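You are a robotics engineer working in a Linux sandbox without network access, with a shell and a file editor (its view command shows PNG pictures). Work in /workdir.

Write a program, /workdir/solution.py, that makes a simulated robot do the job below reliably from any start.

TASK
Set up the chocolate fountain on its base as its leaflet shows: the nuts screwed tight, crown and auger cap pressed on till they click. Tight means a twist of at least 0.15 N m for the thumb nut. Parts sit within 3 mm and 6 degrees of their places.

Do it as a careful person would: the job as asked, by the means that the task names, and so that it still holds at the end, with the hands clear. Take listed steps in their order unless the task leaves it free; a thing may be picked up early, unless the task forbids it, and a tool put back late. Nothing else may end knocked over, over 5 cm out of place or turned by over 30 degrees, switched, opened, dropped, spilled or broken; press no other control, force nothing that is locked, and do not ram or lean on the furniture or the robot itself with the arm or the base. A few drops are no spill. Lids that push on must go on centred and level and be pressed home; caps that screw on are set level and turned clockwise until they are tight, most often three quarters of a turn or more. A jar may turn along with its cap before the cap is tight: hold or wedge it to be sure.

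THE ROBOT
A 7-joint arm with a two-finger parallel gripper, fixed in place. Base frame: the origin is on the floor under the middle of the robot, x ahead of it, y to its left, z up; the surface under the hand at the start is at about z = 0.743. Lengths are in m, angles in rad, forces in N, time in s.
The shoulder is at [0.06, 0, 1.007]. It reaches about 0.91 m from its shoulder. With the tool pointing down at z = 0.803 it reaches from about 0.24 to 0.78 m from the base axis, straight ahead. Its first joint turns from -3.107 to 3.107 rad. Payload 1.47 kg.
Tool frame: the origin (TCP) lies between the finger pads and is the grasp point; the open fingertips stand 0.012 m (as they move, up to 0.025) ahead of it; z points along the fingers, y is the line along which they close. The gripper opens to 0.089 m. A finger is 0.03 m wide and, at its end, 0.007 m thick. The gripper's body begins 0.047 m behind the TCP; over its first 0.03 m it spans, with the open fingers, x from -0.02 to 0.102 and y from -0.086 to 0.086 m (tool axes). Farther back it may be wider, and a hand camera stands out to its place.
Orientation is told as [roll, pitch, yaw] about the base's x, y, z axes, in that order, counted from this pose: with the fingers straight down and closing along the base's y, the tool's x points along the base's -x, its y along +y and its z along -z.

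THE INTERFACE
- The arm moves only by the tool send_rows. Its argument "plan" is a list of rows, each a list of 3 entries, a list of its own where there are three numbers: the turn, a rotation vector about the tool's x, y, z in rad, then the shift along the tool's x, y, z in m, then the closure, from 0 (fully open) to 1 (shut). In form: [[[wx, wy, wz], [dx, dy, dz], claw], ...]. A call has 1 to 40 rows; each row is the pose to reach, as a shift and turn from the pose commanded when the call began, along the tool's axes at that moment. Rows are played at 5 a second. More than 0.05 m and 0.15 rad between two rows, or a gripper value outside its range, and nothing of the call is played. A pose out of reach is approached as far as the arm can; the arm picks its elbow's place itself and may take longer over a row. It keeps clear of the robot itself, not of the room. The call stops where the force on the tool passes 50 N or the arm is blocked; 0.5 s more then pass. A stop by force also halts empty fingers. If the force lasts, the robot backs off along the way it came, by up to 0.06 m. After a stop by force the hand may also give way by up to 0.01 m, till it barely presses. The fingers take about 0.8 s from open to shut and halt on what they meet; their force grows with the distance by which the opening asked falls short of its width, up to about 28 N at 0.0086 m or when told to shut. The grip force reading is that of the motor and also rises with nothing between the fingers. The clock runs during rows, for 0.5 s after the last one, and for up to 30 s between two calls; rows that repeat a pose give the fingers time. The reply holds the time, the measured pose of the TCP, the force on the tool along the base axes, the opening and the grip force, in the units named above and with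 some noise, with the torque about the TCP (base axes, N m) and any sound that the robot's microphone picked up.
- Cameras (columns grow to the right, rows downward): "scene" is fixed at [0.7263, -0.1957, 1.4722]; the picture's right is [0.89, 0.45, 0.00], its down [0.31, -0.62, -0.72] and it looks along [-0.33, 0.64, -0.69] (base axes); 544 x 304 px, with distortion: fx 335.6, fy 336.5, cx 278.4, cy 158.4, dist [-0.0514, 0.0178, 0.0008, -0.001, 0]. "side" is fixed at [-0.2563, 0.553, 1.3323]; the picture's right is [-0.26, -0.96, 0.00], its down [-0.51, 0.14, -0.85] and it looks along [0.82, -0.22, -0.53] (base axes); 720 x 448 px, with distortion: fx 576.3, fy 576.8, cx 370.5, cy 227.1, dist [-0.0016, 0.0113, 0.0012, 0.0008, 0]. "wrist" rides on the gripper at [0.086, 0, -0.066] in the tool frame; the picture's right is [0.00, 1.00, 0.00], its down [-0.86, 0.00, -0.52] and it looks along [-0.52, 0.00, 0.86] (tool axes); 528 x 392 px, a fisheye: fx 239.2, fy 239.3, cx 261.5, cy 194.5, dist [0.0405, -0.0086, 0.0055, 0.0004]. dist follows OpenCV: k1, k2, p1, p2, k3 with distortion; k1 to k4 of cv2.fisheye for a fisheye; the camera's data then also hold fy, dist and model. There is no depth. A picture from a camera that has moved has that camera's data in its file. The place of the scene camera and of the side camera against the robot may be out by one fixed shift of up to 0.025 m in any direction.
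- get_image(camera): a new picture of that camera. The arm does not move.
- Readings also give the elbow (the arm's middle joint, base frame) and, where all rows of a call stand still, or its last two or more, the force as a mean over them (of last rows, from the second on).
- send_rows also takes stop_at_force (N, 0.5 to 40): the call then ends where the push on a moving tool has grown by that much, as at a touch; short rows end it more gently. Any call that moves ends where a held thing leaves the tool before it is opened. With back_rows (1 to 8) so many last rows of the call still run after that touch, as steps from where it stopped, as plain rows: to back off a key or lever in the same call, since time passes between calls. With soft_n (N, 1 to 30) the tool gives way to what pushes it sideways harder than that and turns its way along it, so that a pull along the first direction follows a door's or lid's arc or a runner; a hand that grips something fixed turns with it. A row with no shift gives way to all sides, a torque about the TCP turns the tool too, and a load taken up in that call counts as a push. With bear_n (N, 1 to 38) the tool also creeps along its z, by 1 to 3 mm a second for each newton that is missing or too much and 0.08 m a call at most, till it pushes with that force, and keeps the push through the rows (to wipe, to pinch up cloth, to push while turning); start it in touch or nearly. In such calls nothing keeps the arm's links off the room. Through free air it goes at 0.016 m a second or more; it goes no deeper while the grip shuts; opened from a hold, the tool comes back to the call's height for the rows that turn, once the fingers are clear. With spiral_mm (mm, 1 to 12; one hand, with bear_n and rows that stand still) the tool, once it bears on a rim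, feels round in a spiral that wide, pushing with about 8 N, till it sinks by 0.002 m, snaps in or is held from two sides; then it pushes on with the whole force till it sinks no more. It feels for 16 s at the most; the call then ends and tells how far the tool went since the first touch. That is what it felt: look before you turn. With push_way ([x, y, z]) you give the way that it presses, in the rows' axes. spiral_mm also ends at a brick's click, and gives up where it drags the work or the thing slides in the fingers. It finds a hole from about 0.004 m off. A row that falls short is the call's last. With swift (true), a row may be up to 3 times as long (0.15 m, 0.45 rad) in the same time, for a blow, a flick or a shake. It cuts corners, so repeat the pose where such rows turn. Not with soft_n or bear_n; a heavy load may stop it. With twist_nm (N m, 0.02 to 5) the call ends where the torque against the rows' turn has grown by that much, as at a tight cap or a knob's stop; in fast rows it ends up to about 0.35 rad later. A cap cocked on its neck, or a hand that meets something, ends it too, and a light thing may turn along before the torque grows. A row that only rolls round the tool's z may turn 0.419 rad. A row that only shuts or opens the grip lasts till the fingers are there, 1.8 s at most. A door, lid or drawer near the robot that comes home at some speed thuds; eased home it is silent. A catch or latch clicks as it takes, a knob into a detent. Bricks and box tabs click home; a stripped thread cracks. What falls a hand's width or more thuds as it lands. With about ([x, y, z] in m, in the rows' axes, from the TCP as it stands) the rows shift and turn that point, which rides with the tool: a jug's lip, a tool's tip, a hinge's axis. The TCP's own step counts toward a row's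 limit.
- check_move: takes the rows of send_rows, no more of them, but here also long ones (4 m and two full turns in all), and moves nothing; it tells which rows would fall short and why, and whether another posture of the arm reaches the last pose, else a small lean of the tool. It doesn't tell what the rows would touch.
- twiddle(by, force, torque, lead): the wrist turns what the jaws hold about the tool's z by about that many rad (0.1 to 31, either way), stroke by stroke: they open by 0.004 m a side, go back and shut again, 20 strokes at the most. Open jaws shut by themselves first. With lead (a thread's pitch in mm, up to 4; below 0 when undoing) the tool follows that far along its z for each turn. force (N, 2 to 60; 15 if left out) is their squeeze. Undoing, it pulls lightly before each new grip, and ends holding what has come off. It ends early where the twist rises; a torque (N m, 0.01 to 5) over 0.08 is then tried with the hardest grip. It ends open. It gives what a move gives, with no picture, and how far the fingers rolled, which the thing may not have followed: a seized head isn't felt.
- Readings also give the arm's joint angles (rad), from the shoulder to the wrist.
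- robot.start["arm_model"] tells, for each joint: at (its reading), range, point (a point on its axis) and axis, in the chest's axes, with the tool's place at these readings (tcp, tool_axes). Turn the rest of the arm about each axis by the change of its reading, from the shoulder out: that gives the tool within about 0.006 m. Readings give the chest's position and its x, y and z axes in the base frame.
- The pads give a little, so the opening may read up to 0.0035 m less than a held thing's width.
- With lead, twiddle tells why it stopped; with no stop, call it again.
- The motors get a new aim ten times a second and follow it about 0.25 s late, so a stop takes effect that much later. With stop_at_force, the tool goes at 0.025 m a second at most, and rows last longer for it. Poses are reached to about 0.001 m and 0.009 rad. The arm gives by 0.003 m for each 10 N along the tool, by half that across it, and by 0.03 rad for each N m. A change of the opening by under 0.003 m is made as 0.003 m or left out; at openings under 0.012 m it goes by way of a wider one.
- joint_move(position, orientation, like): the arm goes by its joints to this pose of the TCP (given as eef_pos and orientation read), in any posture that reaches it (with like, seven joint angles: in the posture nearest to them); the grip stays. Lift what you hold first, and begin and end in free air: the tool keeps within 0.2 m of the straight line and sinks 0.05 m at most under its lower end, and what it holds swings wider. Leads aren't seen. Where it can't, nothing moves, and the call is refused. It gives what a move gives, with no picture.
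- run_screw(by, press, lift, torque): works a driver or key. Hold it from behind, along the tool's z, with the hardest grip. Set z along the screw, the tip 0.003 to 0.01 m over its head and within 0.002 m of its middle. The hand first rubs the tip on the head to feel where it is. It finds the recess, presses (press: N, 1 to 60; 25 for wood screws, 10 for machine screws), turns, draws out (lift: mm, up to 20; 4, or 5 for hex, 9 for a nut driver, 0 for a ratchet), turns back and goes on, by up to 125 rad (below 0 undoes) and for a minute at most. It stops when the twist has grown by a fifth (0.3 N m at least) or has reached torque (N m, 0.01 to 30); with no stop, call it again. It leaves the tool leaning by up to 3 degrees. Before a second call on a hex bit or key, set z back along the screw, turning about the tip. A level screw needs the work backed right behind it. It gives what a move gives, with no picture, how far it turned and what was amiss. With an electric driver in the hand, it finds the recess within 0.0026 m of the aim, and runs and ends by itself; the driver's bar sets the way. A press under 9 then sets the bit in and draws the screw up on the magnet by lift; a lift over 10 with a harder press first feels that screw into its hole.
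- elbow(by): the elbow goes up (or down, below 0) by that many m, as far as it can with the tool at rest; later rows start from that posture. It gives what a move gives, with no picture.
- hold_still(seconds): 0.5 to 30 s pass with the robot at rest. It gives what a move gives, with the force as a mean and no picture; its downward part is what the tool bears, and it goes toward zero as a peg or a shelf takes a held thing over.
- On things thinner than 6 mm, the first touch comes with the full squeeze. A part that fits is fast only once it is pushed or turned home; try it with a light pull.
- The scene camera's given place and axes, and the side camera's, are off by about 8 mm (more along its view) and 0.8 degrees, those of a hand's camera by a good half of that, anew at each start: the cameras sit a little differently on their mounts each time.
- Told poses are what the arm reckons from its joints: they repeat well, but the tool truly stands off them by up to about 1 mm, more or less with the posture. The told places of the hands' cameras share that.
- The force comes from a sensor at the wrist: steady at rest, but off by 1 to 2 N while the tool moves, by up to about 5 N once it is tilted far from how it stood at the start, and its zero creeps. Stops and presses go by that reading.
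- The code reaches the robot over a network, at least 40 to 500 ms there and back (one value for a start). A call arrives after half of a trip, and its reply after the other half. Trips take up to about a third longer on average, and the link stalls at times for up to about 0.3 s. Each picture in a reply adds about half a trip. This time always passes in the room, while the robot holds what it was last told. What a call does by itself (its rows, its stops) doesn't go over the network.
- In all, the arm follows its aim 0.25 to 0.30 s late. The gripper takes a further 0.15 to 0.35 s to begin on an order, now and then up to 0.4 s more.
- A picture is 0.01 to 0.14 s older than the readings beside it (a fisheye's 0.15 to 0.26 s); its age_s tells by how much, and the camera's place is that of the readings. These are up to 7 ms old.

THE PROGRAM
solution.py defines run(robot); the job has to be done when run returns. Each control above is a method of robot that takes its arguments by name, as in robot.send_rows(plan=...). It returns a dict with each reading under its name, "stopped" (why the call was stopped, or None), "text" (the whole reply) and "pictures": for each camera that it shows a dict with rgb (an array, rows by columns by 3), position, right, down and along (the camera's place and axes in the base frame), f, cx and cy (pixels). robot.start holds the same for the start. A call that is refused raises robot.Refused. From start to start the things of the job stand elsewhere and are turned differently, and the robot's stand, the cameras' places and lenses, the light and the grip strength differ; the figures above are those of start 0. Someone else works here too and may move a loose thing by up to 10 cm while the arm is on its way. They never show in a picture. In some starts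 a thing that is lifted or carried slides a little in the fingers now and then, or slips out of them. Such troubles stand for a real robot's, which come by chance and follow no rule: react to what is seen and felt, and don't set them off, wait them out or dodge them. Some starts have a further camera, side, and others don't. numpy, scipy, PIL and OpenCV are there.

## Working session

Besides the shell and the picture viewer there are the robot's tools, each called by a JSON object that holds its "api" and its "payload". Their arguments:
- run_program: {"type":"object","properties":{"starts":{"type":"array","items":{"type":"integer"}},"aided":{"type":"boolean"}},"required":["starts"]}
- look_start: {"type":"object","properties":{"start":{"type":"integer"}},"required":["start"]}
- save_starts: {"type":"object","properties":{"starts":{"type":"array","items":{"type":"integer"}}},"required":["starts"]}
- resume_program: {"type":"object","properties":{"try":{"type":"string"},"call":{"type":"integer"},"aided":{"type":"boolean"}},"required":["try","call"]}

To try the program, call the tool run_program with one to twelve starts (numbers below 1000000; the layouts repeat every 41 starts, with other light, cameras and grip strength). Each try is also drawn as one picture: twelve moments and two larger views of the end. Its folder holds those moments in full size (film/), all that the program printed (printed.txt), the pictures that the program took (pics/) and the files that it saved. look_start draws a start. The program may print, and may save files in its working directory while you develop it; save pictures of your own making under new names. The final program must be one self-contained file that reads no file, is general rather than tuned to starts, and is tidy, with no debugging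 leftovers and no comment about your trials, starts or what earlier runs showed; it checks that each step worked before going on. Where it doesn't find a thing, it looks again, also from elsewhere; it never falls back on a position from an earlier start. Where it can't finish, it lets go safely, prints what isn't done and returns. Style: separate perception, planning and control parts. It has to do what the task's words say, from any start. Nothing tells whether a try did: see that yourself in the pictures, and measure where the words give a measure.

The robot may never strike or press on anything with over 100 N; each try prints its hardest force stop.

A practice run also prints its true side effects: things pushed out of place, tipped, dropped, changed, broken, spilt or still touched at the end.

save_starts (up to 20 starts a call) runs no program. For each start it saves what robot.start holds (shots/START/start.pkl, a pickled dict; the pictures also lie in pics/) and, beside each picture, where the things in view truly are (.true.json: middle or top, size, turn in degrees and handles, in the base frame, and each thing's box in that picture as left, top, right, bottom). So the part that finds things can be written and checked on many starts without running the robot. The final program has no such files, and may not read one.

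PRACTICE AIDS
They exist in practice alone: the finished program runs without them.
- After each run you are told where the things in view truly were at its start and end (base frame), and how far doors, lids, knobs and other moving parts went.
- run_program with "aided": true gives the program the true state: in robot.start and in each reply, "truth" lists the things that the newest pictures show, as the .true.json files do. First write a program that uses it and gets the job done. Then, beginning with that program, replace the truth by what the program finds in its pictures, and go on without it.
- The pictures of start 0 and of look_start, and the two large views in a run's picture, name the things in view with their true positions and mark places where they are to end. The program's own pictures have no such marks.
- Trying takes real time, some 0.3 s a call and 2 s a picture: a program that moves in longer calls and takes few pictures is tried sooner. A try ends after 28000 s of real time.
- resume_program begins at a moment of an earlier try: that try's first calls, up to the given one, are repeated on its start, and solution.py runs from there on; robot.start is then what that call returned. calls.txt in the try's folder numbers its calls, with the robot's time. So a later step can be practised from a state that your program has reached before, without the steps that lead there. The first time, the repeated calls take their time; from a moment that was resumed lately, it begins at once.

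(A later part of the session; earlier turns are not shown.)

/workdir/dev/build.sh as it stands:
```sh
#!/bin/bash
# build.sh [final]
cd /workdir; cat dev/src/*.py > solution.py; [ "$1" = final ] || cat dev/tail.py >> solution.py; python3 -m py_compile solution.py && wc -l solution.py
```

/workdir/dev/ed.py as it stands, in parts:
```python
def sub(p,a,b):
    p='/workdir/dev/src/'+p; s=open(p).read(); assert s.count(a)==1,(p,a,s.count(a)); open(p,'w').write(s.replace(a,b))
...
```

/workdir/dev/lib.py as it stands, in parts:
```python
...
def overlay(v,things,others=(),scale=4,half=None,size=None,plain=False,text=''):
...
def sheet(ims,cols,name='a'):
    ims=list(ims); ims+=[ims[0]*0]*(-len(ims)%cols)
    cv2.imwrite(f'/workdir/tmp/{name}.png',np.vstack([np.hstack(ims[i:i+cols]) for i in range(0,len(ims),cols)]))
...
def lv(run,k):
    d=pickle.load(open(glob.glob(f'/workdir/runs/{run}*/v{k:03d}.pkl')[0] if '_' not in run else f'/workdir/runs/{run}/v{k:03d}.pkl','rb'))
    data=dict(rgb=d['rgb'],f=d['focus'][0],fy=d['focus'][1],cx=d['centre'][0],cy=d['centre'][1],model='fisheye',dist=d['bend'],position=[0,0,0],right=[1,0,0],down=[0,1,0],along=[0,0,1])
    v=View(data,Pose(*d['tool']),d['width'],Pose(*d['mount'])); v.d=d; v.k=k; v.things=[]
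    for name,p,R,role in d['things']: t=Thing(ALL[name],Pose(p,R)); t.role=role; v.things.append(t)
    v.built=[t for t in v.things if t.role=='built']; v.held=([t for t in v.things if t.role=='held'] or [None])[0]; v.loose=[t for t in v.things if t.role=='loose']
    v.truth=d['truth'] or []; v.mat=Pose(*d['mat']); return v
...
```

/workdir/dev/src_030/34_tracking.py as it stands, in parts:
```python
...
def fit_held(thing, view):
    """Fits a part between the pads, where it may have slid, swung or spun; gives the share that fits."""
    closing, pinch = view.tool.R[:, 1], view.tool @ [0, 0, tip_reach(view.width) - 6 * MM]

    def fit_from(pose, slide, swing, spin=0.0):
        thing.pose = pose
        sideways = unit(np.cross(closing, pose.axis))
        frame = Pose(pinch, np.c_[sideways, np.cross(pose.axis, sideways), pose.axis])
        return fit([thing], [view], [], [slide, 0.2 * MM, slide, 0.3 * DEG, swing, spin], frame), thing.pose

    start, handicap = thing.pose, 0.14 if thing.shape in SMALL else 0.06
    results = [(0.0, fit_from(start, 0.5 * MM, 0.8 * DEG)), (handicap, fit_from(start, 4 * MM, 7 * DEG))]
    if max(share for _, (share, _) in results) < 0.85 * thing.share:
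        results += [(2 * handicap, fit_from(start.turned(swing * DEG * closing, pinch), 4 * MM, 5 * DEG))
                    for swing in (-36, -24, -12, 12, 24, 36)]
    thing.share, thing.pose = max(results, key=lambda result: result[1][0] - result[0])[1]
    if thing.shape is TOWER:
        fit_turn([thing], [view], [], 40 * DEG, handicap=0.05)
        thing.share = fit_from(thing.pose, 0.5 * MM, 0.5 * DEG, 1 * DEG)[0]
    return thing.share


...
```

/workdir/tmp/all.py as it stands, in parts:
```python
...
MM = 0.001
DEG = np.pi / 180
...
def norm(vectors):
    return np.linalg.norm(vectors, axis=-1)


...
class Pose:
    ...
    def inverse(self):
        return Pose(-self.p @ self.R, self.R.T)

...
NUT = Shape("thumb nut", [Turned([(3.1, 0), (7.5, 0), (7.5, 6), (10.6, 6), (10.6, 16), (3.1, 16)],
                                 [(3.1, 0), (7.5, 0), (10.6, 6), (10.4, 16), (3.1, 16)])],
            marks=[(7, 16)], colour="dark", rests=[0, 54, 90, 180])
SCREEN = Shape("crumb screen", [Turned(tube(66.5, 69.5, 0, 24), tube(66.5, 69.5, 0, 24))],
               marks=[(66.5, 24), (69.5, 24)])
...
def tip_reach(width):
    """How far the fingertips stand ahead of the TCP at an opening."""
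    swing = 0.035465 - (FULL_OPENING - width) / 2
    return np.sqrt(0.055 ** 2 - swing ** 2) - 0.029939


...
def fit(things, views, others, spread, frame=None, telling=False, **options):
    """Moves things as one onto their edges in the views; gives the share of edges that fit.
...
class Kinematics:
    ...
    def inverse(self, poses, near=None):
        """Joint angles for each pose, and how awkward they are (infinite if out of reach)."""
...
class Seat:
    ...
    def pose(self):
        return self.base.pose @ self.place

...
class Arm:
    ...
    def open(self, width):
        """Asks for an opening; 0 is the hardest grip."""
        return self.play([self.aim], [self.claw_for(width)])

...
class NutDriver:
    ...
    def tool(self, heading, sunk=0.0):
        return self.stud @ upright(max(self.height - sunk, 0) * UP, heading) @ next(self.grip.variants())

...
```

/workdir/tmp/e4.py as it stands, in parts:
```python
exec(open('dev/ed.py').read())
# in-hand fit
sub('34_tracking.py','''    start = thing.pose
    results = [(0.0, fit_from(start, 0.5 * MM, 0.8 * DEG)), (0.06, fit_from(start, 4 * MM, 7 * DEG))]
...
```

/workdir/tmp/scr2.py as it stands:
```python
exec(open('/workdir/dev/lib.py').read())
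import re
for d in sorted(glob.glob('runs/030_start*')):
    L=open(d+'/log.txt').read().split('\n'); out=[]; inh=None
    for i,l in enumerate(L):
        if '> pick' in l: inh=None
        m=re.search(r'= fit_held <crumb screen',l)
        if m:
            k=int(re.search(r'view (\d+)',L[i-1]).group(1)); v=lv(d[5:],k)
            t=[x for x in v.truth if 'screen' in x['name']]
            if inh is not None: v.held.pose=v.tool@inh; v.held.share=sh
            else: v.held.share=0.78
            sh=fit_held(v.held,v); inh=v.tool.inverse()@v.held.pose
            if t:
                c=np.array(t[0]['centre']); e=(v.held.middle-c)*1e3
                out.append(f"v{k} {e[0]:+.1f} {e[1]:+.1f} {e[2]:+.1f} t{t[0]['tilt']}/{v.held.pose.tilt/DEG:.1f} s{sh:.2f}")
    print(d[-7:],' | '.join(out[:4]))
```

```bash
cd /workdir && python3 - <<'E'
exec(open('dev/ed.py').read())
sub('34_tracking.py',"""        return fit([thing], [view], [], [slide, 0.2 * MM, slide, 0.3 * DEG, swing, spin], frame), thing.pose
""","""        return fit([thing], [view], [], [slide, 0.2 * MM, slide, rock, swing, spin], frame), thing.pose
""")
sub('34_tracking.py',"""    closing, pinch = view.tool.R[:, 1], view.tool @ [0, 0, tip_reach(view.width) - 6 * MM]
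""","""    closing, pinch = view.tool.R[:, 1], view.tool @ [0, 0, tip_reach(view.width) - 6 * MM]
    rock = (1.5 if thing.shape is SCREEN else 0.3) * DEG  # a thin wall can stand askew between the pads
""")
E
python3 tmp/scr2.py | cut -c1-200
```

```text
start11 v55 +0.5 +0.5 +0.1 t0/0.5 s0.73 | v56 +0.3 +0.5 +0.0 t1/0.2 s0.82 | v57 +0.7 -0.0 -0.2 t1/0.3 s0.54
start12 v63 +0.6 +0.5 -0.9 t0/1.1 s0.82 | v64 +0.3 +0.5 -0.4 t1/0.6 s0.85 | v65 +0.8 +0.0 -0.8 t1/0.4 s0.57
start15 v54 -0.2 +0.8 +0.1 t3/2.9 s0.87 | v55 -0.1 +1.0 +1.5 t4/2.5 s0.83 | v56 -0.3 +1.0 +1.2 t3/1.9 s0.56 | v57 -0.6 +0.7 +0.7 t2/1.4 s0.87
start16 v49 -0.7 -0.5 -0.4 t1/1.0 s0.83 | v50 -0.2 +0.6 -1.2 t0/0.5 s0.85 | v51 -0.5 -0.0 -1.5 t0/0.3 s0.54
start18 v42 -1.3 +1.1 +1.2 t1/1.3 s0.87 | v43 -0.7 +1.5 +0.5 t0/0.4 s0.84 | v44 -0.6 +1.1 +1.0 t1/0.5 s0.58
start20 v63 +0.1 -0.0 +0.8 t2/1.9 s0.88 | v64 -0.1 -0.6 +1.2 t1/0.8 s0.88 | v65 +0.3 -0.7 +0.6 t1/1.0 s0.61
start22 v57 -0.2 +0.5 +0.4 t2/2.4 s0.82 | v58 -0.1 +0.3 -0.0 t2/1.3 s0.86 | v59 -0.2 +0.3 +0.8 t1/0.9 s0.58
start23 v43 -0.2 +0.4 +0.2 t1/1.2 s0.76 | v44 +0.4 +0.5 +0.3 t0/0.2 s0.77 | v45 -0.3 +0.8 -0.0 t0/0.3 s0.78 | v46 -0.2 +0.4 +0.3 t0/0.3 s0.54
start24 v45 -0.3 +0.4 +0.5 t2/1.9 s0.90 | v46 -0.3 +0.2 +0.5 t1/0.6 s0.87 | v47 -0.2 -0.1 -0.2 t1/0.5 s0.61
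start27 v68 +0.7 +0.6 -0.7 t2/1.4 s0.81 | v69 +0.9 -0.4 -0.3 t1/0.8 s0.82 | v70 +1.3 -0.3 -0.9 t1/0.2 s0.56
start28 v40 -0.3 -0.4 +0.5 t1/1.1 s0.82 | v41 -1.2 -0.9 -0.1 t1/0.6 s0.87 | v42 -0.6 -0.6 +0.0 t1/0.2 s0.86 | v43 -1.0 -0.5 +0.1 t1/0.3 s0.62
start29 v44 +0.4 +0.8 +0.5 t0/0.3 s0.89 | v59 -0.8 -0.3 -0.2 t0/0.7 s0.81 | v60 -0.4 -0.1 -0.1 t2/2.8 s0.84 | v61 +0.0 -0.2 +0.5 t0/0.3 s0.85
```

```bash
cd /workdir && dev/build.sh && cp -r dev/src dev/src_031 && df -h /workdir | tail -1
```

```text
2485 solution.py
/dev/vda        252G  6.8G   75G   9% /
```

{"api": "run_program", "payload": {"starts": [30,31,32,33,34,35,36,37,38,39,40], "aided": false}}

```text
start 30: the program ran to its end; ended at 1374 s after 645 calls; force stops 0; side effects: none; picture: runs/031_start30/film.png
truly, at the start (base frame, m): fountain base middle [0.507, 0.417, 0.791], turned -45.0 degrees; shaft seal middle [0.313, 0.504, 0.748], turned 105.0 degrees; fountain auger middle [0.344, 0.462, 0.824], turned -45.0 degrees; fountain tower middle [0.353, 0.596, 0.822], turned 121.0 degrees; crumb screen middle [0.213, 0.433, 0.755], turned -48.0 degrees; largest tier middle [0.711, 0.304, 0.756], turned -158.0 degrees; large tier middle [0.528, 0.113, 0.756], turned -45.0 degrees; small tier middle [0.582, 0.221, 0.756], turned -43.0 degrees; smallest tier middle [0.44, 0.269, 0.756], turned -36.0 degrees; thumb nut middle [0.323, 0.301, 0.751], turned -34.0 degrees; thumb nut middle [0.307, 0.354, 0.751], turned 137.0 degrees; thumb nut middle [0.341, 0.216, 0.751], turned -81.0 degrees; fountain crown middle [0.379, 0.33, 0.754], turned -44.0 degrees; auger cap middle [0.404, 0.202, 0.757], turned -20.0 degrees; lantern cell middle [0.614, 0.022, 0.774], turned -45.0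 degrees; lantern cell middle [0.662, 0.071, 0.774], turned -45.0 degrees
truly, at the end (base frame, m): fountain base middle [0.515, 0.408, 0.791], turned -46.0 degrees; fountain auger middle [0.516, 0.408, 0.907], turned -44.0 degrees; fountain tower middle [0.505, 0.411, 0.894], turned 74.0 degrees; crumb screen middle [0.516, 0.408, 0.827], turned -76.0 degrees; largest tier middle [0.516, 0.408, 0.865], turned -135.0 degrees; large tier middle [0.516, 0.408, 0.894], turned -22.0 degrees; small tier middle [0.517, 0.408, 0.921], turned -39.0 degrees; smallest tier middle [0.516, 0.408, 0.947], turned -33.0 degrees; thumb nut middle [0.55, 0.442, 0.827], turned -168.0 degrees; thumb nut middle [0.527, 0.36, 0.827], turned -106.0 degrees; thumb nut middle [0.468, 0.421, 0.827], turned 145.0 degrees; fountain crown middle [0.516, 0.408, 0.975], turned -49.0 degrees; auger cap middle [0.516, 0.408, 0.986], turned -7.0 degrees; chocolate fountain leaflet middle [0.734, 0.576, 0.873], turned -41.0 degrees
time 1373.5 calls 645 views 81

start 31: the program ran to its end; ended at 1549 s after 651 calls; force stops 0; side effects: none; picture: runs/031_start31/film.png
truly, at the start (base frame, m): fountain base middle [0.5, 0.419, 0.791], turned -45.0 degrees; shaft seal middle [0.276, 0.583, 0.748], turned -11.0 degrees; fountain auger middle [0.344, 0.462, 0.824], turned -45.0 degrees; fountain tower middle [0.409, 0.613, 0.822], turned -165.0 degrees; crumb screen middle [0.215, 0.443, 0.755], turned -45.0 degrees; largest tier middle [0.683, 0.317, 0.756], turned 155.0 degrees; large tier middle [0.528, 0.113, 0.756], turned -45.0 degrees; small tier middle [0.556, 0.246, 0.756], turned -44.0 degrees; smallest tier middle [0.441, 0.267, 0.756], turned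 -45.0 degrees; thumb nut middle [0.356, 0.253, 0.751], turned 72.0 degrees; thumb nut middle [0.375, 0.179, 0.751], turned 18.0 degrees; thumb nut middle [0.409, 0.209, 0.751], turned -107.0 degrees; fountain crown middle [0.334, 0.333, 0.754], turned -161.0 degrees; auger cap middle [0.443, 0.167, 0.757], turned 120.0 degrees; lantern cell middle [0.614, 0.022, 0.774], turned -45.0 degrees; lantern cell middle [0.662, -0.026, 0.774], turned -45.0 degrees
truly, at the end (base frame, m): fountain base middle [0.496, 0.425, 0.791], turned -41.0 degrees; shaft seal middle [0.496, 0.425, 0.82], turned -32.0 degrees; fountain auger middle [0.496, 0.425, 0.906], turned -40.0 degrees; fountain tower middle [0.5, 0.414, 0.894], turned -160.0 degrees; crumb screen middle [0.496, 0.425, 0.827], turned -72.0 degrees; largest tier middle [0.496, 0.425, 0.865], turned 174.0 degrees; large tier middle [0.496, 0.426, 0.894], turned -16.0 degrees; small tier middle [0.495, 0.425, 0.921], turned -25.0 degrees; smallest tier middle [0.496, 0.425, 0.947], turned -36.0 degrees; thumb nut middle [0.512, 0.379, 0.827], turned 46.0 degrees; thumb nut middle [0.448, 0.434, 0.827], turned 120.0 degrees; thumb nut middle [0.528, 0.462, 0.827], turned 13.0 degrees; fountain crown middle [0.496, 0.425, 0.975], turned -166.0 degrees; auger cap middle [0.496, 0.425, 0.986], turned 139.0 degrees; chocolate fountain leaflet middle [0.665, 0.668, 0.873], turned -44.0 degrees
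time 1548.8 calls 651 views 82

start 32: the program ran to its end; ended at 1627 s after 715 calls; force stops 0; side effects: none; picture: runs/031_start32/film.png
truly, at the start (base frame, m): fountain base middle [0.606, 0.384, 0.791], turned -45.0 degrees; shaft seal middle [0.473, 0.496, 0.748], turned 28.0 degrees; fountain auger middle [0.451, 0.426, 0.824], turned -45.0 degrees; fountain tower middle [0.499, 0.608, 0.822], turned 32.0 degrees; crumb screen middle [0.314, 0.408, 0.755], turned -44.0 degrees; largest tier middle [0.824, 0.301, 0.756], turned -43.0 degrees; large tier middle [0.634, 0.078, 0.756], turned -45.0 degrees; small tier middle [0.71, 0.212, 0.756], turned -176.0 degrees; smallest tier middle [0.547, 0.232, 0.756], turned -45.0 degrees; thumb nut middle [0.54, 0.139, 0.751], turned -88.0 degrees; thumb nut middle [0.442, 0.161, 0.749], turned -149.0 degrees; thumb nut middle [0.473, 0.291, 0.751], turned 52.0 degrees; fountain crown middle [0.407, 0.322, 0.754], turned -14.0 degrees; auger cap middle [0.601, 0.182, 0.757], turned 108.0 degrees; lantern cell middle [0.72, -0.013, 0.774], turned -45.0 degrees; lantern cell middle [0.768, -0.061, 0.774], turned -45.0 degrees
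truly, at the end (base frame, m): fountain base middle [0.598, 0.383, 0.791], turned -54.0 degrees; shaft seal middle [0.598, 0.383, 0.82], turned -1.0 degrees; fountain auger middle [0.598, 0.384, 0.906], turned -54.0 degrees; fountain tower middle [0.608, 0.39, 0.894], turned -54.0 degrees; crumb screen middle [0.599, 0.383, 0.827], turned -70.0 degrees; largest tier middle [0.599, 0.383, 0.865], turned -17.0 degrees; large tier middle [0.599, 0.384, 0.894], turned -19.0 degrees; small tier middle [0.599, 0.384, 0.921], turned -160.0 degrees; smallest tier middle [0.598, 0.383, 0.947], turned -39.0 degrees; thumb nut middle [0.603, 0.335, 0.827], turned -95.0 degrees; thumb nut middle [0.553, 0.403, 0.827], turned -55.0 degrees; thumb nut middle [0.637, 0.412, 0.827], turned -172.0 degrees; fountain crown middle [0.599, 0.383, 0.975], turned -21.0 degrees; auger cap middle [0.599, 0.383, 0.986], turned 123.0 degrees; chocolate fountain leaflet middle [0.882, 0.512, 0.873], turned -48.0 degrees
time 1626.6 calls 715 views 83

start 33: the program ran to its end; ended at 1701 s after 715 calls; force stops 0; side effects: none; picture: runs/031_start33/film.png
truly, at the start (base frame, m): fountain base middle [0.5, 0.419, 0.791], turned -45.0 degrees; shaft seal middle [0.302, 0.572, 0.748], turned -4.0 degrees; fountain auger middle [0.344, 0.462, 0.824], turned -45.0 degrees; fountain tower middle [0.37, 0.632, 0.822], turned 146.0 degrees; crumb screen middle [0.207, 0.443, 0.755], turned -46.0 degrees; largest tier middle [0.677, 0.274, 0.756], turned -45.0 degrees; large tier middle [0.471, 0.153, 0.756], turned 46.0 degrees; small tier middle [0.549, 0.239, 0.756], turned -45.0 degrees; smallest tier middle [0.436, 0.276, 0.756], turned -46.0 degrees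; thumb nut middle [0.317, 0.511, 0.751], turned -128.0 degrees; thumb nut middle [0.606, 0.339, 0.751], turned -14.0 degrees; thumb nut middle [0.245, 0.327, 0.751], turned 42.0 degrees; fountain crown middle [0.35, 0.338, 0.754], turned 23.0 degrees; auger cap middle [0.356, 0.201, 0.757], turned 34.0 degrees; lantern cell middle [0.614, 0.022, 0.774], turned -45.0 degrees; lantern cell middle [0.662, 0.071, 0.774], turned -45.0 degrees
truly, at the end (base frame, m): fountain base middle [0.497, 0.424, 0.791], turned -41.0 degrees; shaft seal middle [0.497, 0.424, 0.82], turned -25.0 degrees; fountain auger middle [0.497, 0.424, 0.906], turned -39.0 degrees; fountain tower middle [0.486, 0.427, 0.894], turned 79.0 degrees; crumb screen middle [0.498, 0.424, 0.827], turned -76.0 degrees; largest tier middle [0.498, 0.425, 0.865], turned -16.0 degrees; large tier middle [0.497, 0.425, 0.894], turned 65.0 degrees; small tier middle [0.497, 0.424, 0.921], turned -27.0 degrees; smallest tier middle [0.497, 0.424, 0.947], turned -34.0 degrees; thumb nut middle [0.513, 0.378, 0.827], turned -57.0 degrees; thumb nut middle [0.449, 0.433, 0.827], turned 177.0 degrees; thumb nut middle [0.529, 0.461, 0.827], turned -82.0 degrees; fountain crown middle [0.497, 0.425, 0.975], turned 19.0 degrees; auger cap middle [0.497, 0.425, 0.986], turned -34.0 degrees; chocolate fountain leaflet middle [0.739, 0.52, 0.873], turned -51.0 degrees
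Once more: the auger cap is no longer where it was.
time 1701.2 calls 715 views 102

start 34: the program ran to its end; ended at 1590 s after 765 calls; force stops 0; side effects: none; picture: runs/031_start34/film.png
truly, at the start (base frame, m): fountain base middle [0.606, 0.313, 0.791], turned -45.0 degrees; shaft seal middle [0.381, 0.191, 0.748], turned 40.0 degrees; fountain auger middle [0.45, 0.356, 0.824], turned -45.0 degrees; fountain tower middle [0.466, 0.486, 0.822], turned -24.0 degrees; crumb screen middle [0.315, 0.306, 0.755], turned -23.0 degrees; largest tier middle [0.784, 0.202, 0.756], turned -122.0 degrees; large tier middle [0.634, 0.007, 0.756], turned -45.0 degrees; small tier middle [0.655, 0.133, 0.756], turned -45.0 degrees; smallest tier middle [0.453, 0.233, 0.756], turned 35.0 degrees; thumb nut middle [0.4, 0.399, 0.751], turned -166.0 degrees; thumb nut middle [0.437, 0.101, 0.75], turned -8.0 degrees; thumb nut middle [0.576, 0.107, 0.751], turned 54.0 degrees; fountain crown middle [0.711, 0.066, 0.754], turned 39.0 degrees; auger cap middle [0.55, 0.187, 0.757], turned 78.0 degrees; lantern cell middle [0.72, -0.083, 0.774], turned -45.0 degrees
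truly, at the end (base frame, m): fountain base middle [0.604, 0.327, 0.791], turned -43.0 degrees; shaft seal middle [0.605, 0.327, 0.82], turned 15.0 degrees; fountain auger middle [0.604, 0.327, 0.906], turned -43.0 degrees; fountain tower middle [0.612, 0.336, 0.894], turned -44.0 degrees; crumb screen middle [0.604, 0.328, 0.827], turned 113.0 degrees; largest tier middle [0.604, 0.328, 0.865], turned -101.0 degrees; large tier middle [0.604, 0.328, 0.894], turned -19.0 degrees; small tier middle [0.604, 0.327, 0.921], turned -29.0 degrees; smallest tier middle [0.604, 0.328, 0.947], turned 31.0 degrees; thumb nut middle [0.638, 0.362, 0.827], turned 96.0 degrees; thumb nut middle [0.557, 0.338, 0.827], turned 102.0 degrees; thumb nut middle [0.618, 0.28, 0.827], turned 63.0 degrees; fountain crown middle [0.604, 0.327, 0.975], turned 67.0 degrees; auger cap middle [0.604, 0.327, 0.986], turned 84.0 degrees; chocolate fountain leaflet middle [0.774, 0.551, 0.873], turned -52.0 degrees
Once more: the shaft seal left the fingers.
Once more: the crumb screen has slid in the fingers.
Once more: the crown did not come up: stopped in row 6: the held thing left the tool; the commanded pose is now the measured one.
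time 1590.5 calls 765 views 100

start 35: the program ran to its end; ended at 1431 s after 598 calls; force stops 0; side effects: none; picture: runs/031_start35/film.png
truly, at the start (base frame, m): fountain base middle [0.561, -0.094, 0.791], turned -90.0 degrees; shaft seal middle [0.278, -0.107, 0.747], turned 88.0 degrees; fountain auger middle [0.47, 0.033, 0.824], turned -90.0 degrees; fountain tower middle [0.638, 0.129, 0.822], turned 22.0 degrees; crumb screen middle [0.365, 0.111, 0.755], turned -90.0 degrees; largest tier middle [0.573, -0.335, 0.756], turned -90.0 degrees; large tier middle [0.322, -0.348, 0.756], turned -101.0 degrees; small tier middle [0.45, -0.283, 0.756], turned -96.0 degrees; smallest tier middle [0.372, -0.175, 0.756], turned -90.0 degrees; thumb nut middle [0.477, 0.091, 0.751], turned 120.0 degrees; thumb nut middle [0.409, -0.097, 0.751], turned -107.0 degrees; thumb nut middle [0.286, -0.256, 0.751], turned -95.0 degrees; fountain crown middle [0.399, -0.018, 0.754], turned 157.0 degrees; auger cap middle [0.606, -0.233, 0.757], turned 130.0 degrees
truly, at the end (base frame, m): fountain base middle [0.56, -0.093, 0.791], turned -90.0 degrees; shaft seal middle [0.561, -0.093, 0.82], turned 105.0 degrees; fountain auger middle [0.561, -0.093, 0.906], turned -87.0 degrees; fountain tower middle [0.554, -0.083, 0.894], turned 30.0 degrees; crumb screen middle [0.56, -0.094, 0.827], turned -119.0 degrees; largest tier middle [0.56, -0.094, 0.865], turned -60.0 degrees; large tier middle [0.561, -0.094, 0.894], turned -60.0 degrees; small tier middle [0.56, -0.094, 0.921], turned -75.0 degrees; smallest tier middle [0.561, -0.093, 0.947], turned -69.0 degrees; thumb nut middle [0.536, -0.136, 0.827], turned -146.0 degrees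; thumb nut middle [0.536, -0.051, 0.827], turned 100.0 degrees; thumb nut middle [0.609, -0.093, 0.827], turned 30.0 degrees; fountain crown middle [0.56, -0.093, 0.975], turned 150.0 degrees; auger cap middle [0.56, -0.093, 0.986], turned 139.0 degrees; chocolate fountain leaflet middle [0.849, -0.218, 0.873], turned -87.0 degrees
time 1430.5 calls 598 views 79

start 36: the program ran to its end; ended at 1534 s after 747 calls; force stops 0; side effects: none; picture: runs/031_start36/film.png
truly, at the start (base frame, m): fountain base middle [0.5, 0.419, 0.791], turned -45.0 degrees; shaft seal middle [0.434, 0.552, 0.748], turned 173.0 degrees; fountain auger middle [0.344, 0.462, 0.824], turned -45.0 degrees; fountain tower middle [0.33, 0.594, 0.822], turned 135.0 degrees; crumb screen middle [0.215, 0.436, 0.755], turned -41.0 degrees; largest tier middle [0.665, 0.311, 0.756], turned -131.0 degrees; large tier middle [0.5, 0.091, 0.756], turned -129.0 degrees; small tier middle [0.537, 0.223, 0.756], turned -47.0 degrees; smallest tier middle [0.428, 0.277, 0.756], turned -54.0 degrees; thumb nut middle [0.435, 0.182, 0.751], turned -42.0 degrees; thumb nut middle [0.287, 0.285, 0.751], turned -127.0 degrees; thumb nut middle [0.379, 0.212, 0.751], turned -179.0 degrees; fountain crown middle [0.366, 0.345, 0.754], turned -43.0 degrees; auger cap middle [0.6, 0.17, 0.757], turned 141.0 degrees
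truly, at the end (base frame, m): fountain base middle [0.497, 0.425, 0.791], turned -42.0 degrees; fountain auger middle [0.497, 0.425, 0.906], turned -42.0 degrees; fountain tower middle [0.486, 0.428, 0.894], turned 78.0 degrees; crumb screen middle [0.497, 0.425, 0.827], turned -64.0 degrees; largest tier middle [0.498, 0.426, 0.865], turned -114.0 degrees; large tier middle [0.498, 0.426, 0.894], turned -92.0 degrees; small tier middle [0.498, 0.425, 0.921], turned -31.0 degrees; smallest tier middle [0.497, 0.425, 0.947], turned -51.0 degrees; thumb nut middle [0.512, 0.379, 0.827], turned 98.0 degrees; thumb nut middle [0.53, 0.462, 0.827], turned 126.0 degrees; thumb nut middle [0.449, 0.436, 0.827], turned 35.0 degrees; fountain crown middle [0.498, 0.426, 0.975], turned -42.0 degrees; auger cap middle [0.498, 0.426, 0.986], turned 168.0 degrees; chocolate fountain leaflet middle [0.747, 0.486, 0.873], turned -45.0 degrees
Once more: a tall part is no longer where it was.
time 1534.2 calls 747 views 92

start 37: the program ran to its end; ended at 1447 s after 689 calls; force stops 0; side effects: none; picture: runs/031_start37/film.png
truly, at the start (base frame, m): fountain base middle [0.606, 0.313, 0.791], turned -45.0 degrees; shaft seal middle [0.376, 0.197, 0.748], turned -125.0 degrees; fountain auger middle [0.451, 0.356, 0.824], turned -45.0 degrees; fountain tower middle [0.472, 0.526, 0.822], turned 55.0 degrees; crumb screen middle [0.341, 0.325, 0.755], turned -45.0 degrees; largest tier middle [0.796, 0.223, 0.756], turned 66.0 degrees; large tier middle [0.634, 0.007, 0.756], turned -45.0 degrees; small tier middle [0.688, 0.121, 0.756], turned -31.0 degrees; smallest tier middle [0.542, 0.155, 0.756], turned -62.0 degrees; thumb nut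 middle [0.405, 0.411, 0.751], turned -47.0 degrees; thumb nut middle [0.545, 0.465, 0.751], turned 88.0 degrees; thumb nut middle [0.746, 0.025, 0.748], turned 95.0 degrees; fountain crown middle [0.45, 0.239, 0.754], turned -61.0 degrees; auger cap middle [0.559, 0.056, 0.757], turned 94.0 degrees
truly, at the end (base frame, m): fountain base middle [0.602, 0.327, 0.791], turned -41.0 degrees; shaft seal middle [0.602, 0.327, 0.82], turned -125.0 degrees; fountain auger middle [0.601, 0.327, 0.906], turned -40.0 degrees; fountain tower middle [0.59, 0.33, 0.894], turned 79.0 degrees; crumb screen middle [0.601, 0.328, 0.827], turned -63.0 degrees; largest tier middle [0.601, 0.327, 0.865], turned 83.0 degrees; large tier middle [0.602, 0.327, 0.894], turned -17.0 degrees; small tier middle [0.602, 0.327, 0.921], turned -12.0 degrees; smallest tier middle [0.602, 0.327, 0.947], turned -53.0 degrees; thumb nut middle [0.634, 0.364, 0.827], turned -23.0 degrees; thumb nut middle [0.618, 0.28, 0.827], turned -178.0 degrees; thumb nut middle [0.553, 0.336, 0.827], turned 128.0 degrees; fountain crown middle [0.602, 0.327, 0.975], turned -60.0 degrees; auger cap middle [0.602, 0.327, 0.986], turned 121.0 degrees; chocolate fountain leaflet middle [0.802, 0.529, 0.873], turned -46.0 degrees
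time 1447.0 calls 689 views 86

start 38: the program ran to its end; ended at 1829 s after 839 calls; force stops 0; side effects: none; picture: runs/031_start38/film.png
truly, at the start (base frame, m): fountain base middle [0.465, 0.384, 0.791], turned -45.0 degrees; shaft seal middle [0.276, 0.31, 0.748], turned 44.0 degrees; fountain auger middle [0.309, 0.426, 0.824], turned -45.0 degrees; fountain tower middle [0.35, 0.573, 0.822], turned 32.0 degrees; crumb screen middle [0.182, 0.404, 0.755], turned -45.0 degrees; largest tier middle [0.642, 0.239, 0.756], turned -45.0 degrees; large tier middle [0.486, 0.043, 0.756], turned 89.0 degrees; small tier middle [0.513, 0.204, 0.756], turned -45.0 degrees; smallest tier middle [0.401, 0.24, 0.756], turned -43.0 degrees; thumb nut middle [0.233, 0.23, 0.748], turned -51.0 degrees; thumb nut middle [0.575, 0.144, 0.751], turned 110.0 degrees; thumb nut middle [0.607, 0.094, 0.75], turned -137.0 degrees; fountain crown middle [0.321, 0.166, 0.754], turned -10.0 degrees; auger cap middle [0.409, 0.131, 0.757], turned -43.0 degrees; lantern cell middle [0.578, -0.013, 0.774], turned -45.0 degrees; lantern cell middle [0.627, 0.035, 0.774], turned -45.0 degrees
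truly, at the end (base frame, m): fountain base middle [0.446, 0.379, 0.791], turned -46.0 degrees; shaft seal middle [0.446, 0.379, 0.82], turned 30.0 degrees; fountain auger middle [0.446, 0.379, 0.906], turned -45.0 degrees; fountain tower middle [0.454, 0.387, 0.894], turned -46.0 degrees; crumb screen middle [0.446, 0.379, 0.827], turned -79.0 degrees; largest tier middle [0.445, 0.379, 0.865], turned -21.0 degrees; large tier middle [0.446, 0.379, 0.894], turned 132.0 degrees; small tier middle [0.446, 0.379, 0.921], turned -32.0 degrees; smallest tier middle [0.446, 0.378, 0.947], turned -28.0 degrees; thumb nut middle [0.481, 0.413, 0.827], turned -56.0 degrees; thumb nut middle [0.399, 0.392, 0.827], turned -135.0 degrees; thumb nut middle [0.458, 0.331, 0.827], turned -130.0 degrees; fountain crown middle [0.446, 0.379, 0.975], turned 7.0 degrees; auger cap middle [0.446, 0.379, 0.986], turned -17.0 degrees
Once more: the fingers met something on their way to the thumb nut.
Once more: the fingers met something on their way to the thumb nut.
Once more: the fingers met something on their way to the thumb nut.
Once more: the fingers met something on their way to the thumb nut.
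Once more: the fingers met something on their way to the thumb nut.
Once more: the fingers met something on their way to the thumb nut.
Once more: the thumb nut is not seen square between the fingers.
time 1829.0 calls 839 views 128

start 39: the program ran to its end; ended at 1678 s after 709 calls; force stops 0; side effects: none; picture: runs/031_start39/film.png
truly, at the start (base frame, m): fountain base middle [0.5, 0.419, 0.791], turned -45.0 degrees; shaft seal middle [0.271, 0.331, 0.748], turned -36.0 degrees; fountain auger middle [0.344, 0.462, 0.824], turned -45.0 degrees; fountain tower middle [0.401, 0.64, 0.822], turned 34.0 degrees; crumb screen middle [0.217, 0.43, 0.755], turned -45.0 degrees; largest tier middle [0.687, 0.301, 0.756], turned -165.0 degrees; large tier middle [0.534, 0.087, 0.756], turned 47.0 degrees; small tier middle [0.549, 0.239, 0.756], turned -45.0 degrees; smallest tier middle [0.441, 0.267, 0.756], turned -45.0 degrees; thumb nut middle [0.397, 0.314, 0.751], turned -24.0 degrees; thumb nut middle [0.408, 0.127, 0.75], turned -77.0 degrees; thumb nut middle [0.399, 0.207, 0.751], turned -62.0 degrees; fountain crown middle [0.329, 0.358, 0.754], turned -144.0 degrees; auger cap middle [0.622, 0.181, 0.757], turned 49.0 degrees
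truly, at the end (base frame, m): fountain base middle [0.498, 0.427, 0.791], turned -42.0 degrees; shaft seal middle [0.498, 0.427, 0.82], turned -44.0 degrees; fountain auger middle [0.498, 0.426, 0.906], turned -41.0 degrees; fountain tower middle [0.487, 0.429, 0.894], turned 79.0 degrees; crumb screen middle [0.499, 0.427, 0.827], turned -76.0 degrees; largest tier middle [0.498, 0.427, 0.865], turned -147.0 degrees; large tier middle [0.499, 0.427, 0.894], turned 85.0 degrees; small tier middle [0.498, 0.427, 0.921], turned -27.0 degrees; smallest tier middle [0.499, 0.427, 0.947], turned -26.0 degrees; thumb nut middle [0.531, 0.463, 0.827], turned 132.0 degrees; thumb nut middle [0.514, 0.38, 0.827], turned 153.0 degrees; thumb nut middle [0.45, 0.436, 0.827], turned 48.0 degrees; fountain crown middle [0.498, 0.427, 0.975], turned -151.0 degrees; auger cap middle [0.498, 0.427, 0.986], turned 78.0 degrees; chocolate fountain leaflet middle [0.68, 0.687, 0.873], turned -45.0 degrees
Once more: the crumb screen did not come up: stopped in row 6: the held thing left the tool; the commanded pose is now the measured one.
time 1677.5 calls 709 views 91

start 40: the program ran to its end; ended at 1263 s after 609 calls; force stops 0; side effects: none; picture: runs/031_start40/film.png
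truly, at the start (base frame, m): fountain base middle [0.546, -0.193, 0.791], turned -90.0 degrees; shaft seal middle [0.28, -0.102, 0.747], turned -27.0 degrees; fountain auger middle [0.47, -0.067, 0.824], turned -90.0 degrees; fountain tower middle [0.598, 0.006, 0.822], turned -66.0 degrees; crumb screen middle [0.365, 0.011, 0.755], turned -90.0 degrees; largest tier middle [0.639, -0.4, 0.756], turned -1.0 degrees; large tier middle [0.353, -0.443, 0.756], turned -90.0 degrees; small tier middle [0.509, -0.394, 0.756], turned -79.0 degrees; smallest tier middle [0.362, -0.227, 0.756], turned -102.0 degrees; thumb nut middle [0.472, 0.039, 0.751], turned -147.0 degrees; thumb nut middle [0.51, -0.497, 0.751], turned -26.0 degrees; thumb nut middle [0.364, -0.344, 0.751], turned -96.0 degrees; fountain crown middle [0.389, -0.13, 0.754], turned -66.0 degrees; auger cap middle [0.289, -0.334, 0.757], turned 165.0 degrees
truly, at the end (base frame, m): fountain base middle [0.546, -0.193, 0.791], turned -91.0 degrees; shaft seal middle [0.547, -0.193, 0.82], turned -22.0 degrees; fountain auger middle [0.546, -0.192, 0.906], turned -92.0 degrees; fountain tower middle [0.559, -0.192, 0.894], turned -90.0 degrees; crumb screen middle [0.547, -0.192, 0.827], turned -119.0 degrees; largest tier middle [0.546, -0.192, 0.865], turned 18.0 degrees; large tier middle [0.547, -0.192, 0.894], turned -50.0 degrees; small tier middle [0.547, -0.192, 0.921], turned -59.0 degrees; smallest tier middle [0.547, -0.192, 0.947], turned -83.0 degrees; thumb nut middle [0.522, -0.15, 0.827], turned -6.0 degrees; thumb nut middle [0.521, -0.235, 0.827], turned 157.0 degrees; thumb nut middle [0.595, -0.193, 0.827], turned 26.0 degrees; fountain crown middle [0.547, -0.192, 0.975],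 turned -68.0 degrees; auger cap middle [0.547, -0.192, 0.986], turned -166.0 degrees; chocolate fountain leaflet middle [0.847, -0.221, 0.873], turned -88.0 degrees
time 1262.7 calls 609 views 78
```

```bash
cd /workdir
cat > tmp/verify.py <<'E'
import sys,glob,re,pickle,numpy as np
for d in sorted(glob.glob(f'runs/{sys.argv[1]}_start*')):
    L=open(d+'/log.txt').read()
    tw=[sum(sorted(eval(m))[-3:])/3 for m in re.findall(r'< tighten True h[\d.]+ (\[[^\]]*\])',L)]
    seal=re.findall(r'= fit_seated <shaft seal .*?-> <shaft seal \[([-\d. ]+)\] t([\d.]+) s([\d.]+)',L)[-1]
    snaps=len(re.findall(r'heard[^\n]*(?:snap|click)',L)); thud=len(re.findall('thud',L)); crack=len(re.findall('crack',L))
    F=max(np.linalg.norm(np.array(m.split(),float)) for m in re.findall(r' F \[([-\d. ]+)\]',L))
    print(d[5:],'done',re.findall(r'DONE (\d+)',L)[-1],'twists',np.round(tw,2),'seal z',seal[0].split()[2],'t',seal[1],'snaps',snaps,'thuds',thud,'cracks',crack,'maxF %.0f'%F)
E
python3 tmp/verify.py 031 | head -20; ls runs/031_start30 | grep -v '^v' | head
```

```text
031_start30 done 13 twists [0.23 0.25 0.25] seal z 817. t 0.5 snaps 2 thuds 0 cracks 0 maxF 27
031_start31 done 13 twists [0.25 0.24 0.24] seal z 815.6 t 0.6 snaps 2 thuds 0 cracks 0 maxF 19
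031_start32 done 13 twists [0.23 0.26 0.21] seal z 815.3 t 1.0 snaps 2 thuds 0 cracks 0 maxF 25
031_start33 done 13 twists [0.25 0.24 0.25] seal z 815.6 t 0.2 snaps 2 thuds 0 cracks 0 maxF 17
031_start34 done 13 twists [0.24 0.25 0.28] seal z 816. t 0.1 snaps 2 thuds 0 cracks 0 maxF 26
031_start35 done 13 twists [0.25 0.23 0.23] seal z 815.2 t 0.2 snaps 2 thuds 0 cracks 0 maxF 24
031_start36 done 13 twists [0.25 0.26 0.23] seal z 815.7 t 0.6 snaps 2 thuds 0 cracks 0 maxF 28
031_start37 done 13 twists [0.27 0.24 0.34] seal z 816.4 t 0.7 snaps 2 thuds 0 cracks 0 maxF 30
031_start38 done 13 twists [0.24 0.28 0.25] seal z 815.7 t 0.5 snaps 2 thuds 0 cracks 0 maxF 19
031_start39 done 13 twists [0.24 0.26 0.25] seal z 815.6 t 0.2 snaps 2 thuds 0 cracks 0 maxF 22
031_start40 done 13 twists [0.26 0.24 0.26] seal z 815.1 t 0.3 snaps 2 thuds 0 cracks 0 maxF 26
calls.txt
film
film.png
log.txt
pics
printed.txt
solution.py
```

```bash
cd /workdir && W=210 dev/L 031_start38 | grep -E 'TROUBLE|> pick <thumb|= refit <thumb|= fit_held <thumb' | sed 's/= refit <[^>]*> ->/refit/; s/= fit_held <[^>]*> ->/held/' | cut -c1-120 | head -44
```

```text
 120 241.5 > pick <thumb nut [607.5 92.7 740.6] t14.0 s0.76> None
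 123 248.2 refit <thumb nut [608.6 91.7 740.9] t13.2 s0.61> True
 126 252.1 refit <thumb nut [608.8 93. 741.9] t13.8 s0.41> True
 128 256.6 TROUBLE pick the fingers met something on their way to the thumb nut
 149 291.3 > pick <thumb nut [574.6 144.4 742.1] t1.4 s0.75> None
 152 313.0 refit <thumb nut [574.5 143.5 742.3] t0.7 s0.65> True
 155 316.6 refit <thumb nut [575.7 144.2 743.7] t1.2 s0.50> True
 161 325.8 held <thumb nut [575.5 143.9 783.4] t1.6 s0.61> 0.6110
 165 335.5 held <thumb nut [416.6 396.2 837.7] t0.2 s0.38> 0.3832
 223 508.4 > pick <thumb nut [607.5 94.3 740.8] t7.8 s0.74> None
 227 516.2 refit <thumb nut [608.7 92.4 741.4] t12.7 s0.64> True
 230 520.1 refit <thumb nut [608.8 92.7 741.9] t14.0 s0.51> True
 232 525.0 TROUBLE pick the fingers met something on their way to the thumb nut
 254 561.2 > pick <thumb nut [606.9 93.5 742.5] t12.3 s0.77> None
 257 584.5 refit <thumb nut [608.5 93. 742.5] t15.3 s0.63> True
 260 588.4 refit <thumb nut [608.6 93. 742.2] t14.1 s0.55> True
 262 593.2 TROUBLE pick the fingers met something on their way to the thumb nut
 284 629.2 > pick <thumb nut [607.5 93.9 741.4] t10.7 s0.69> None
 289 653.7 refit <thumb nut [608.5 92. 741.3] t14.3 s0.62> True
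 293 658.8 refit <thumb nut [608.7 92.3 742. ] t16.6 s0.40> True
 295 663.3 TROUBLE pick the fingers met something on their way to the thumb nut
 315 696.9 > pick <thumb nut [607.6 93.4 740.7] t10.8 s0.76> None
 318 719.6 refit <thumb nut [609.1 92.6 741.6] t12.5 s0.70> True
 321 723.4 refit <thumb nut [608.8 92.5 741.8] t13.0 s0.50> True
 323 728.0 TROUBLE pick the fingers met something on their way to the thumb nut
 342 760.4 > pick <thumb nut [607.2 93.8 742.2] t11.8 s0.75> None
 345 782.6 refit <thumb nut [608.2 92.8 742. ] t13.1 s0.61> True
 348 786.5 refit <thumb nut [608. 92.5 741.7] t14.3 s0.47> True
 350 791.4 TROUBLE pick the fingers met something on their way to the thumb nut
 370 824.8 > pick <thumb nut [607.9 93.1 740.6] t12.3 s0.77> None
 373 848.8 refit <thumb nut [609. 93.8 741. ] t16.0 s0.62> True
 376 852.6 refit <thumb nut [609.2 93.4 741.5] t16.9 s0.61> True
 382 862.3 held <thumb nut [609.3 93.9 781.8] t16.7 s0.66> 0.6596
 387 870.5 held <thumb nut [476.4 336.3 837.6] t0.1 s0.38> 0.3774
 458 1086.2 > pick <thumb nut [231.7 229.8 739.8] t2.5 s0.71> None
 461 1095.4 refit <thumb nut [232. 230. 740.8] t5.0 s0.40> True
 466 1101.8 refit <thumb nut [232.1 229.7 740.8] t5.7 s0.30> True
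 472 1111.1 held <thumb nut [231.4 229. 780. ] t5.4 s0.19> 0.1937
 472 1111.1 TROUBLE pick the thumb nut is not seen square between the fingers
 476 1116.1 held <thumb nut [232.6 230.2 849.7] t1.6 s0.52> 0.5212
 488 1146.2 > pick <thumb nut [310.7 465.1 743.6] t0.1 s0.52> None
 492 1151.1 refit <thumb nut [310. 463.8 742.7] t3.9 s0.55> True
 495 1155.0 refit <thumb nut [310.1 463.4 742.3] t3.4 s0.46> True
 501 1164.4 held <thumb nut [310. 462.9 782.5] t3.2 s0.42> 0.4215
```

View /workdir/runs/031_start38/film.png

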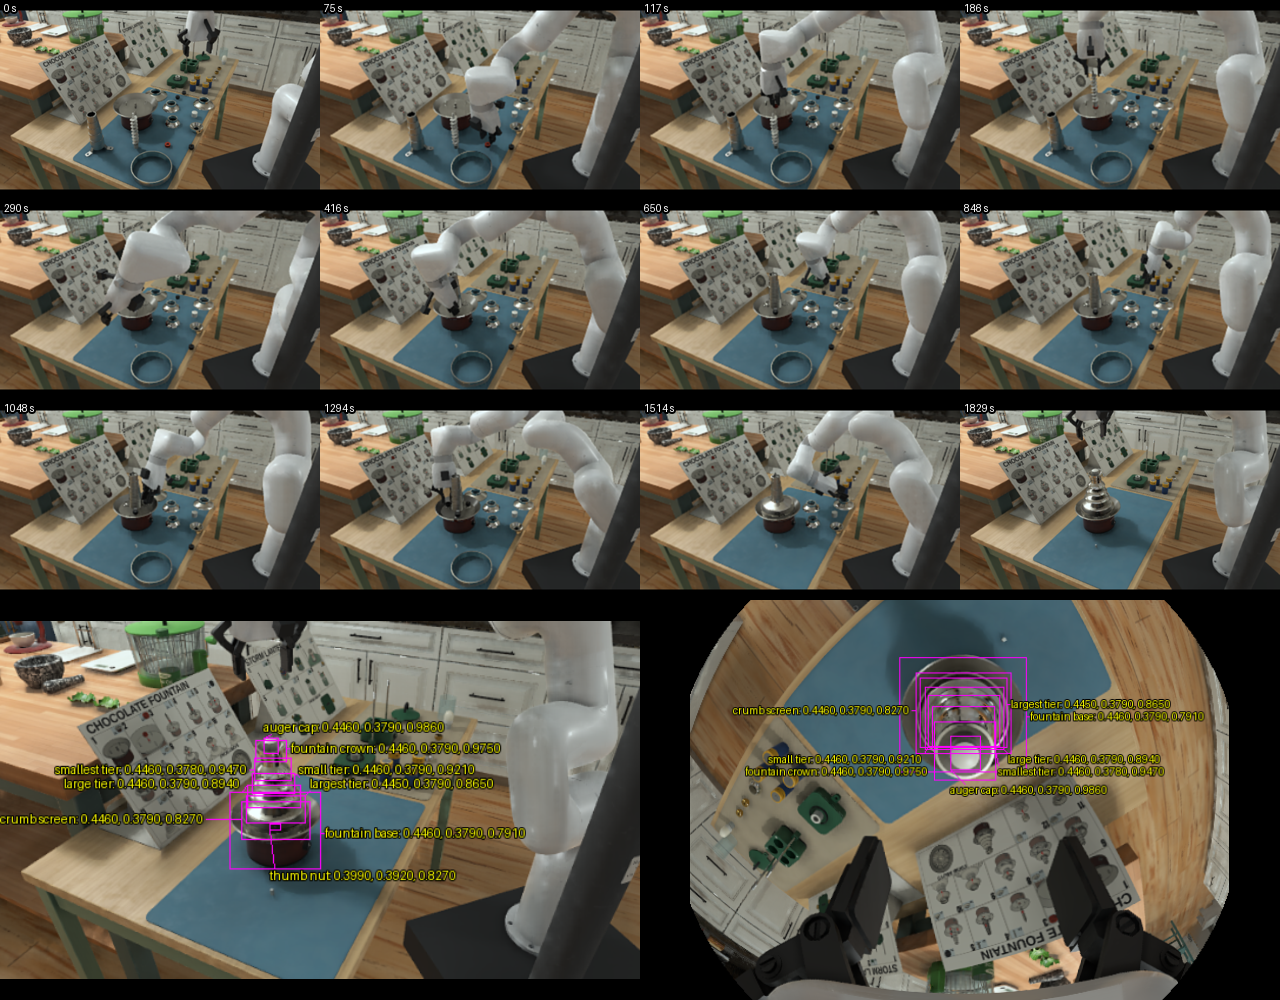

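```bash
cd /workdir && for r in "126 128" "230 232" "260 262" "293 295" "321 323" "348 350" "376 379"; do W=400 dev/L 031_start38 $r | grep -E 'view|stop_at|> travel' | sed 's/ q \[.*e1\.[0-9]*//; s/{.stop_at_force.: 4.0}//' | cut -c1-150; done | head -30
cat > tmp/n38.py <<'E'
exec(open('/workdir/dev/lib.py').read())
import re
L=open('runs/031_start38/log.txt').read()
ks=[int(re.search(rf'\n *{c} +[\d.]+ +view (\d+)',L).group(1)) for c in (126,260,348,376)]
ims=[]
for k in ks:
    v=lv('031_start38',k); n=min((t for t in v.loose if t.shape is NUT),key=lambda t:norm(t.pose.p-[.607,.093,.74]))
    ims.append(overlay(v,[n],half=75,size=330,plain=True,text=f'v{k}'))
    print(k,(v.mat.inverse()@n.pose.p)*1e3)
sheet(ims,4)
E
python3 tmp/n38.py
```

```text
 126 252.1 view 23
 126 252.1 > travel P[598.8 110. 794.4]h111/33
 128 256.6 . send 7  [598.8 110.3 774.1] F [-1.1 -0.3 1.2] T0.04 h-73.2 w 34.8 g 1 stopped in row 6: the force on the tool changed by as much as was a
 230 520.1 view 35
 230 520.1 > travel P[595. 107.8 794. ]h130/34
 232 525.0 . send 8  [594.9 107.3 772.5] F [-0.5 0.1 0.9] T0.03 h-50.9 w 34.8 g 0 stopped in row 7: the force on the tool changed by as much as was as
 260 588.4 view 42
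 260 588.4 > travel P[608.1 111. 795.9]h71/29
 262 593.2 . send 8  [608. 110.5 775.9] F [-0.7 0. 0.9] T0.04 h-115.6 w 34.3 g 1 stopped in row 7: the force on the tool changed by as much as was ask
 293 658.8 view 49
 293 658.8 > travel P[598.7 111.1 793.4]h111/36
 295 663.3 . send 7  [599.4 111.2 773.9] F [-0.6 0.3 0.6] T0.06 h-73.8 w 34.3 g 0 stopped in row 6: the force on the tool changed by as much as was as
 321 723.4 view 56
 321 723.4 > travel P[592.9 104.2 794.3]h149/33
 323 728.0 . send 7  [593.1 104.4 773.3] F [-0.8 -0.8 1.3] T0.06 h-27.8 w 34.8 g 0 stopped in row 6: the force on the tool changed by as much as was a
 348 786.5 view 63
 348 786.5 > travel P[615.9 103.4 797.8]h20/21
 350 791.4 . send 8  [616.1 103.3 775.3] F [-0.5 -0.4 0.9] T0.04 h-164.3 w 34.3 g 0 stopped in row 7: the force on the tool changed by as much as was 
 376 852.6 view 70
 376 852.6 > travel P[600.7 87.4 798.7]h261/16
 378 857.6 . send 8  [600.8 86.5 773.7] F [-0.2 -0.5 0. ] T0.04 h83.3 w 34.8 g 0
23 [309.12 -21.25  -2.05]
42 [308.09 -20.4   -0.5 ]
63 [308.07 -20.79  -0.99]
70 [307.89 -19.51  -2.02]
```

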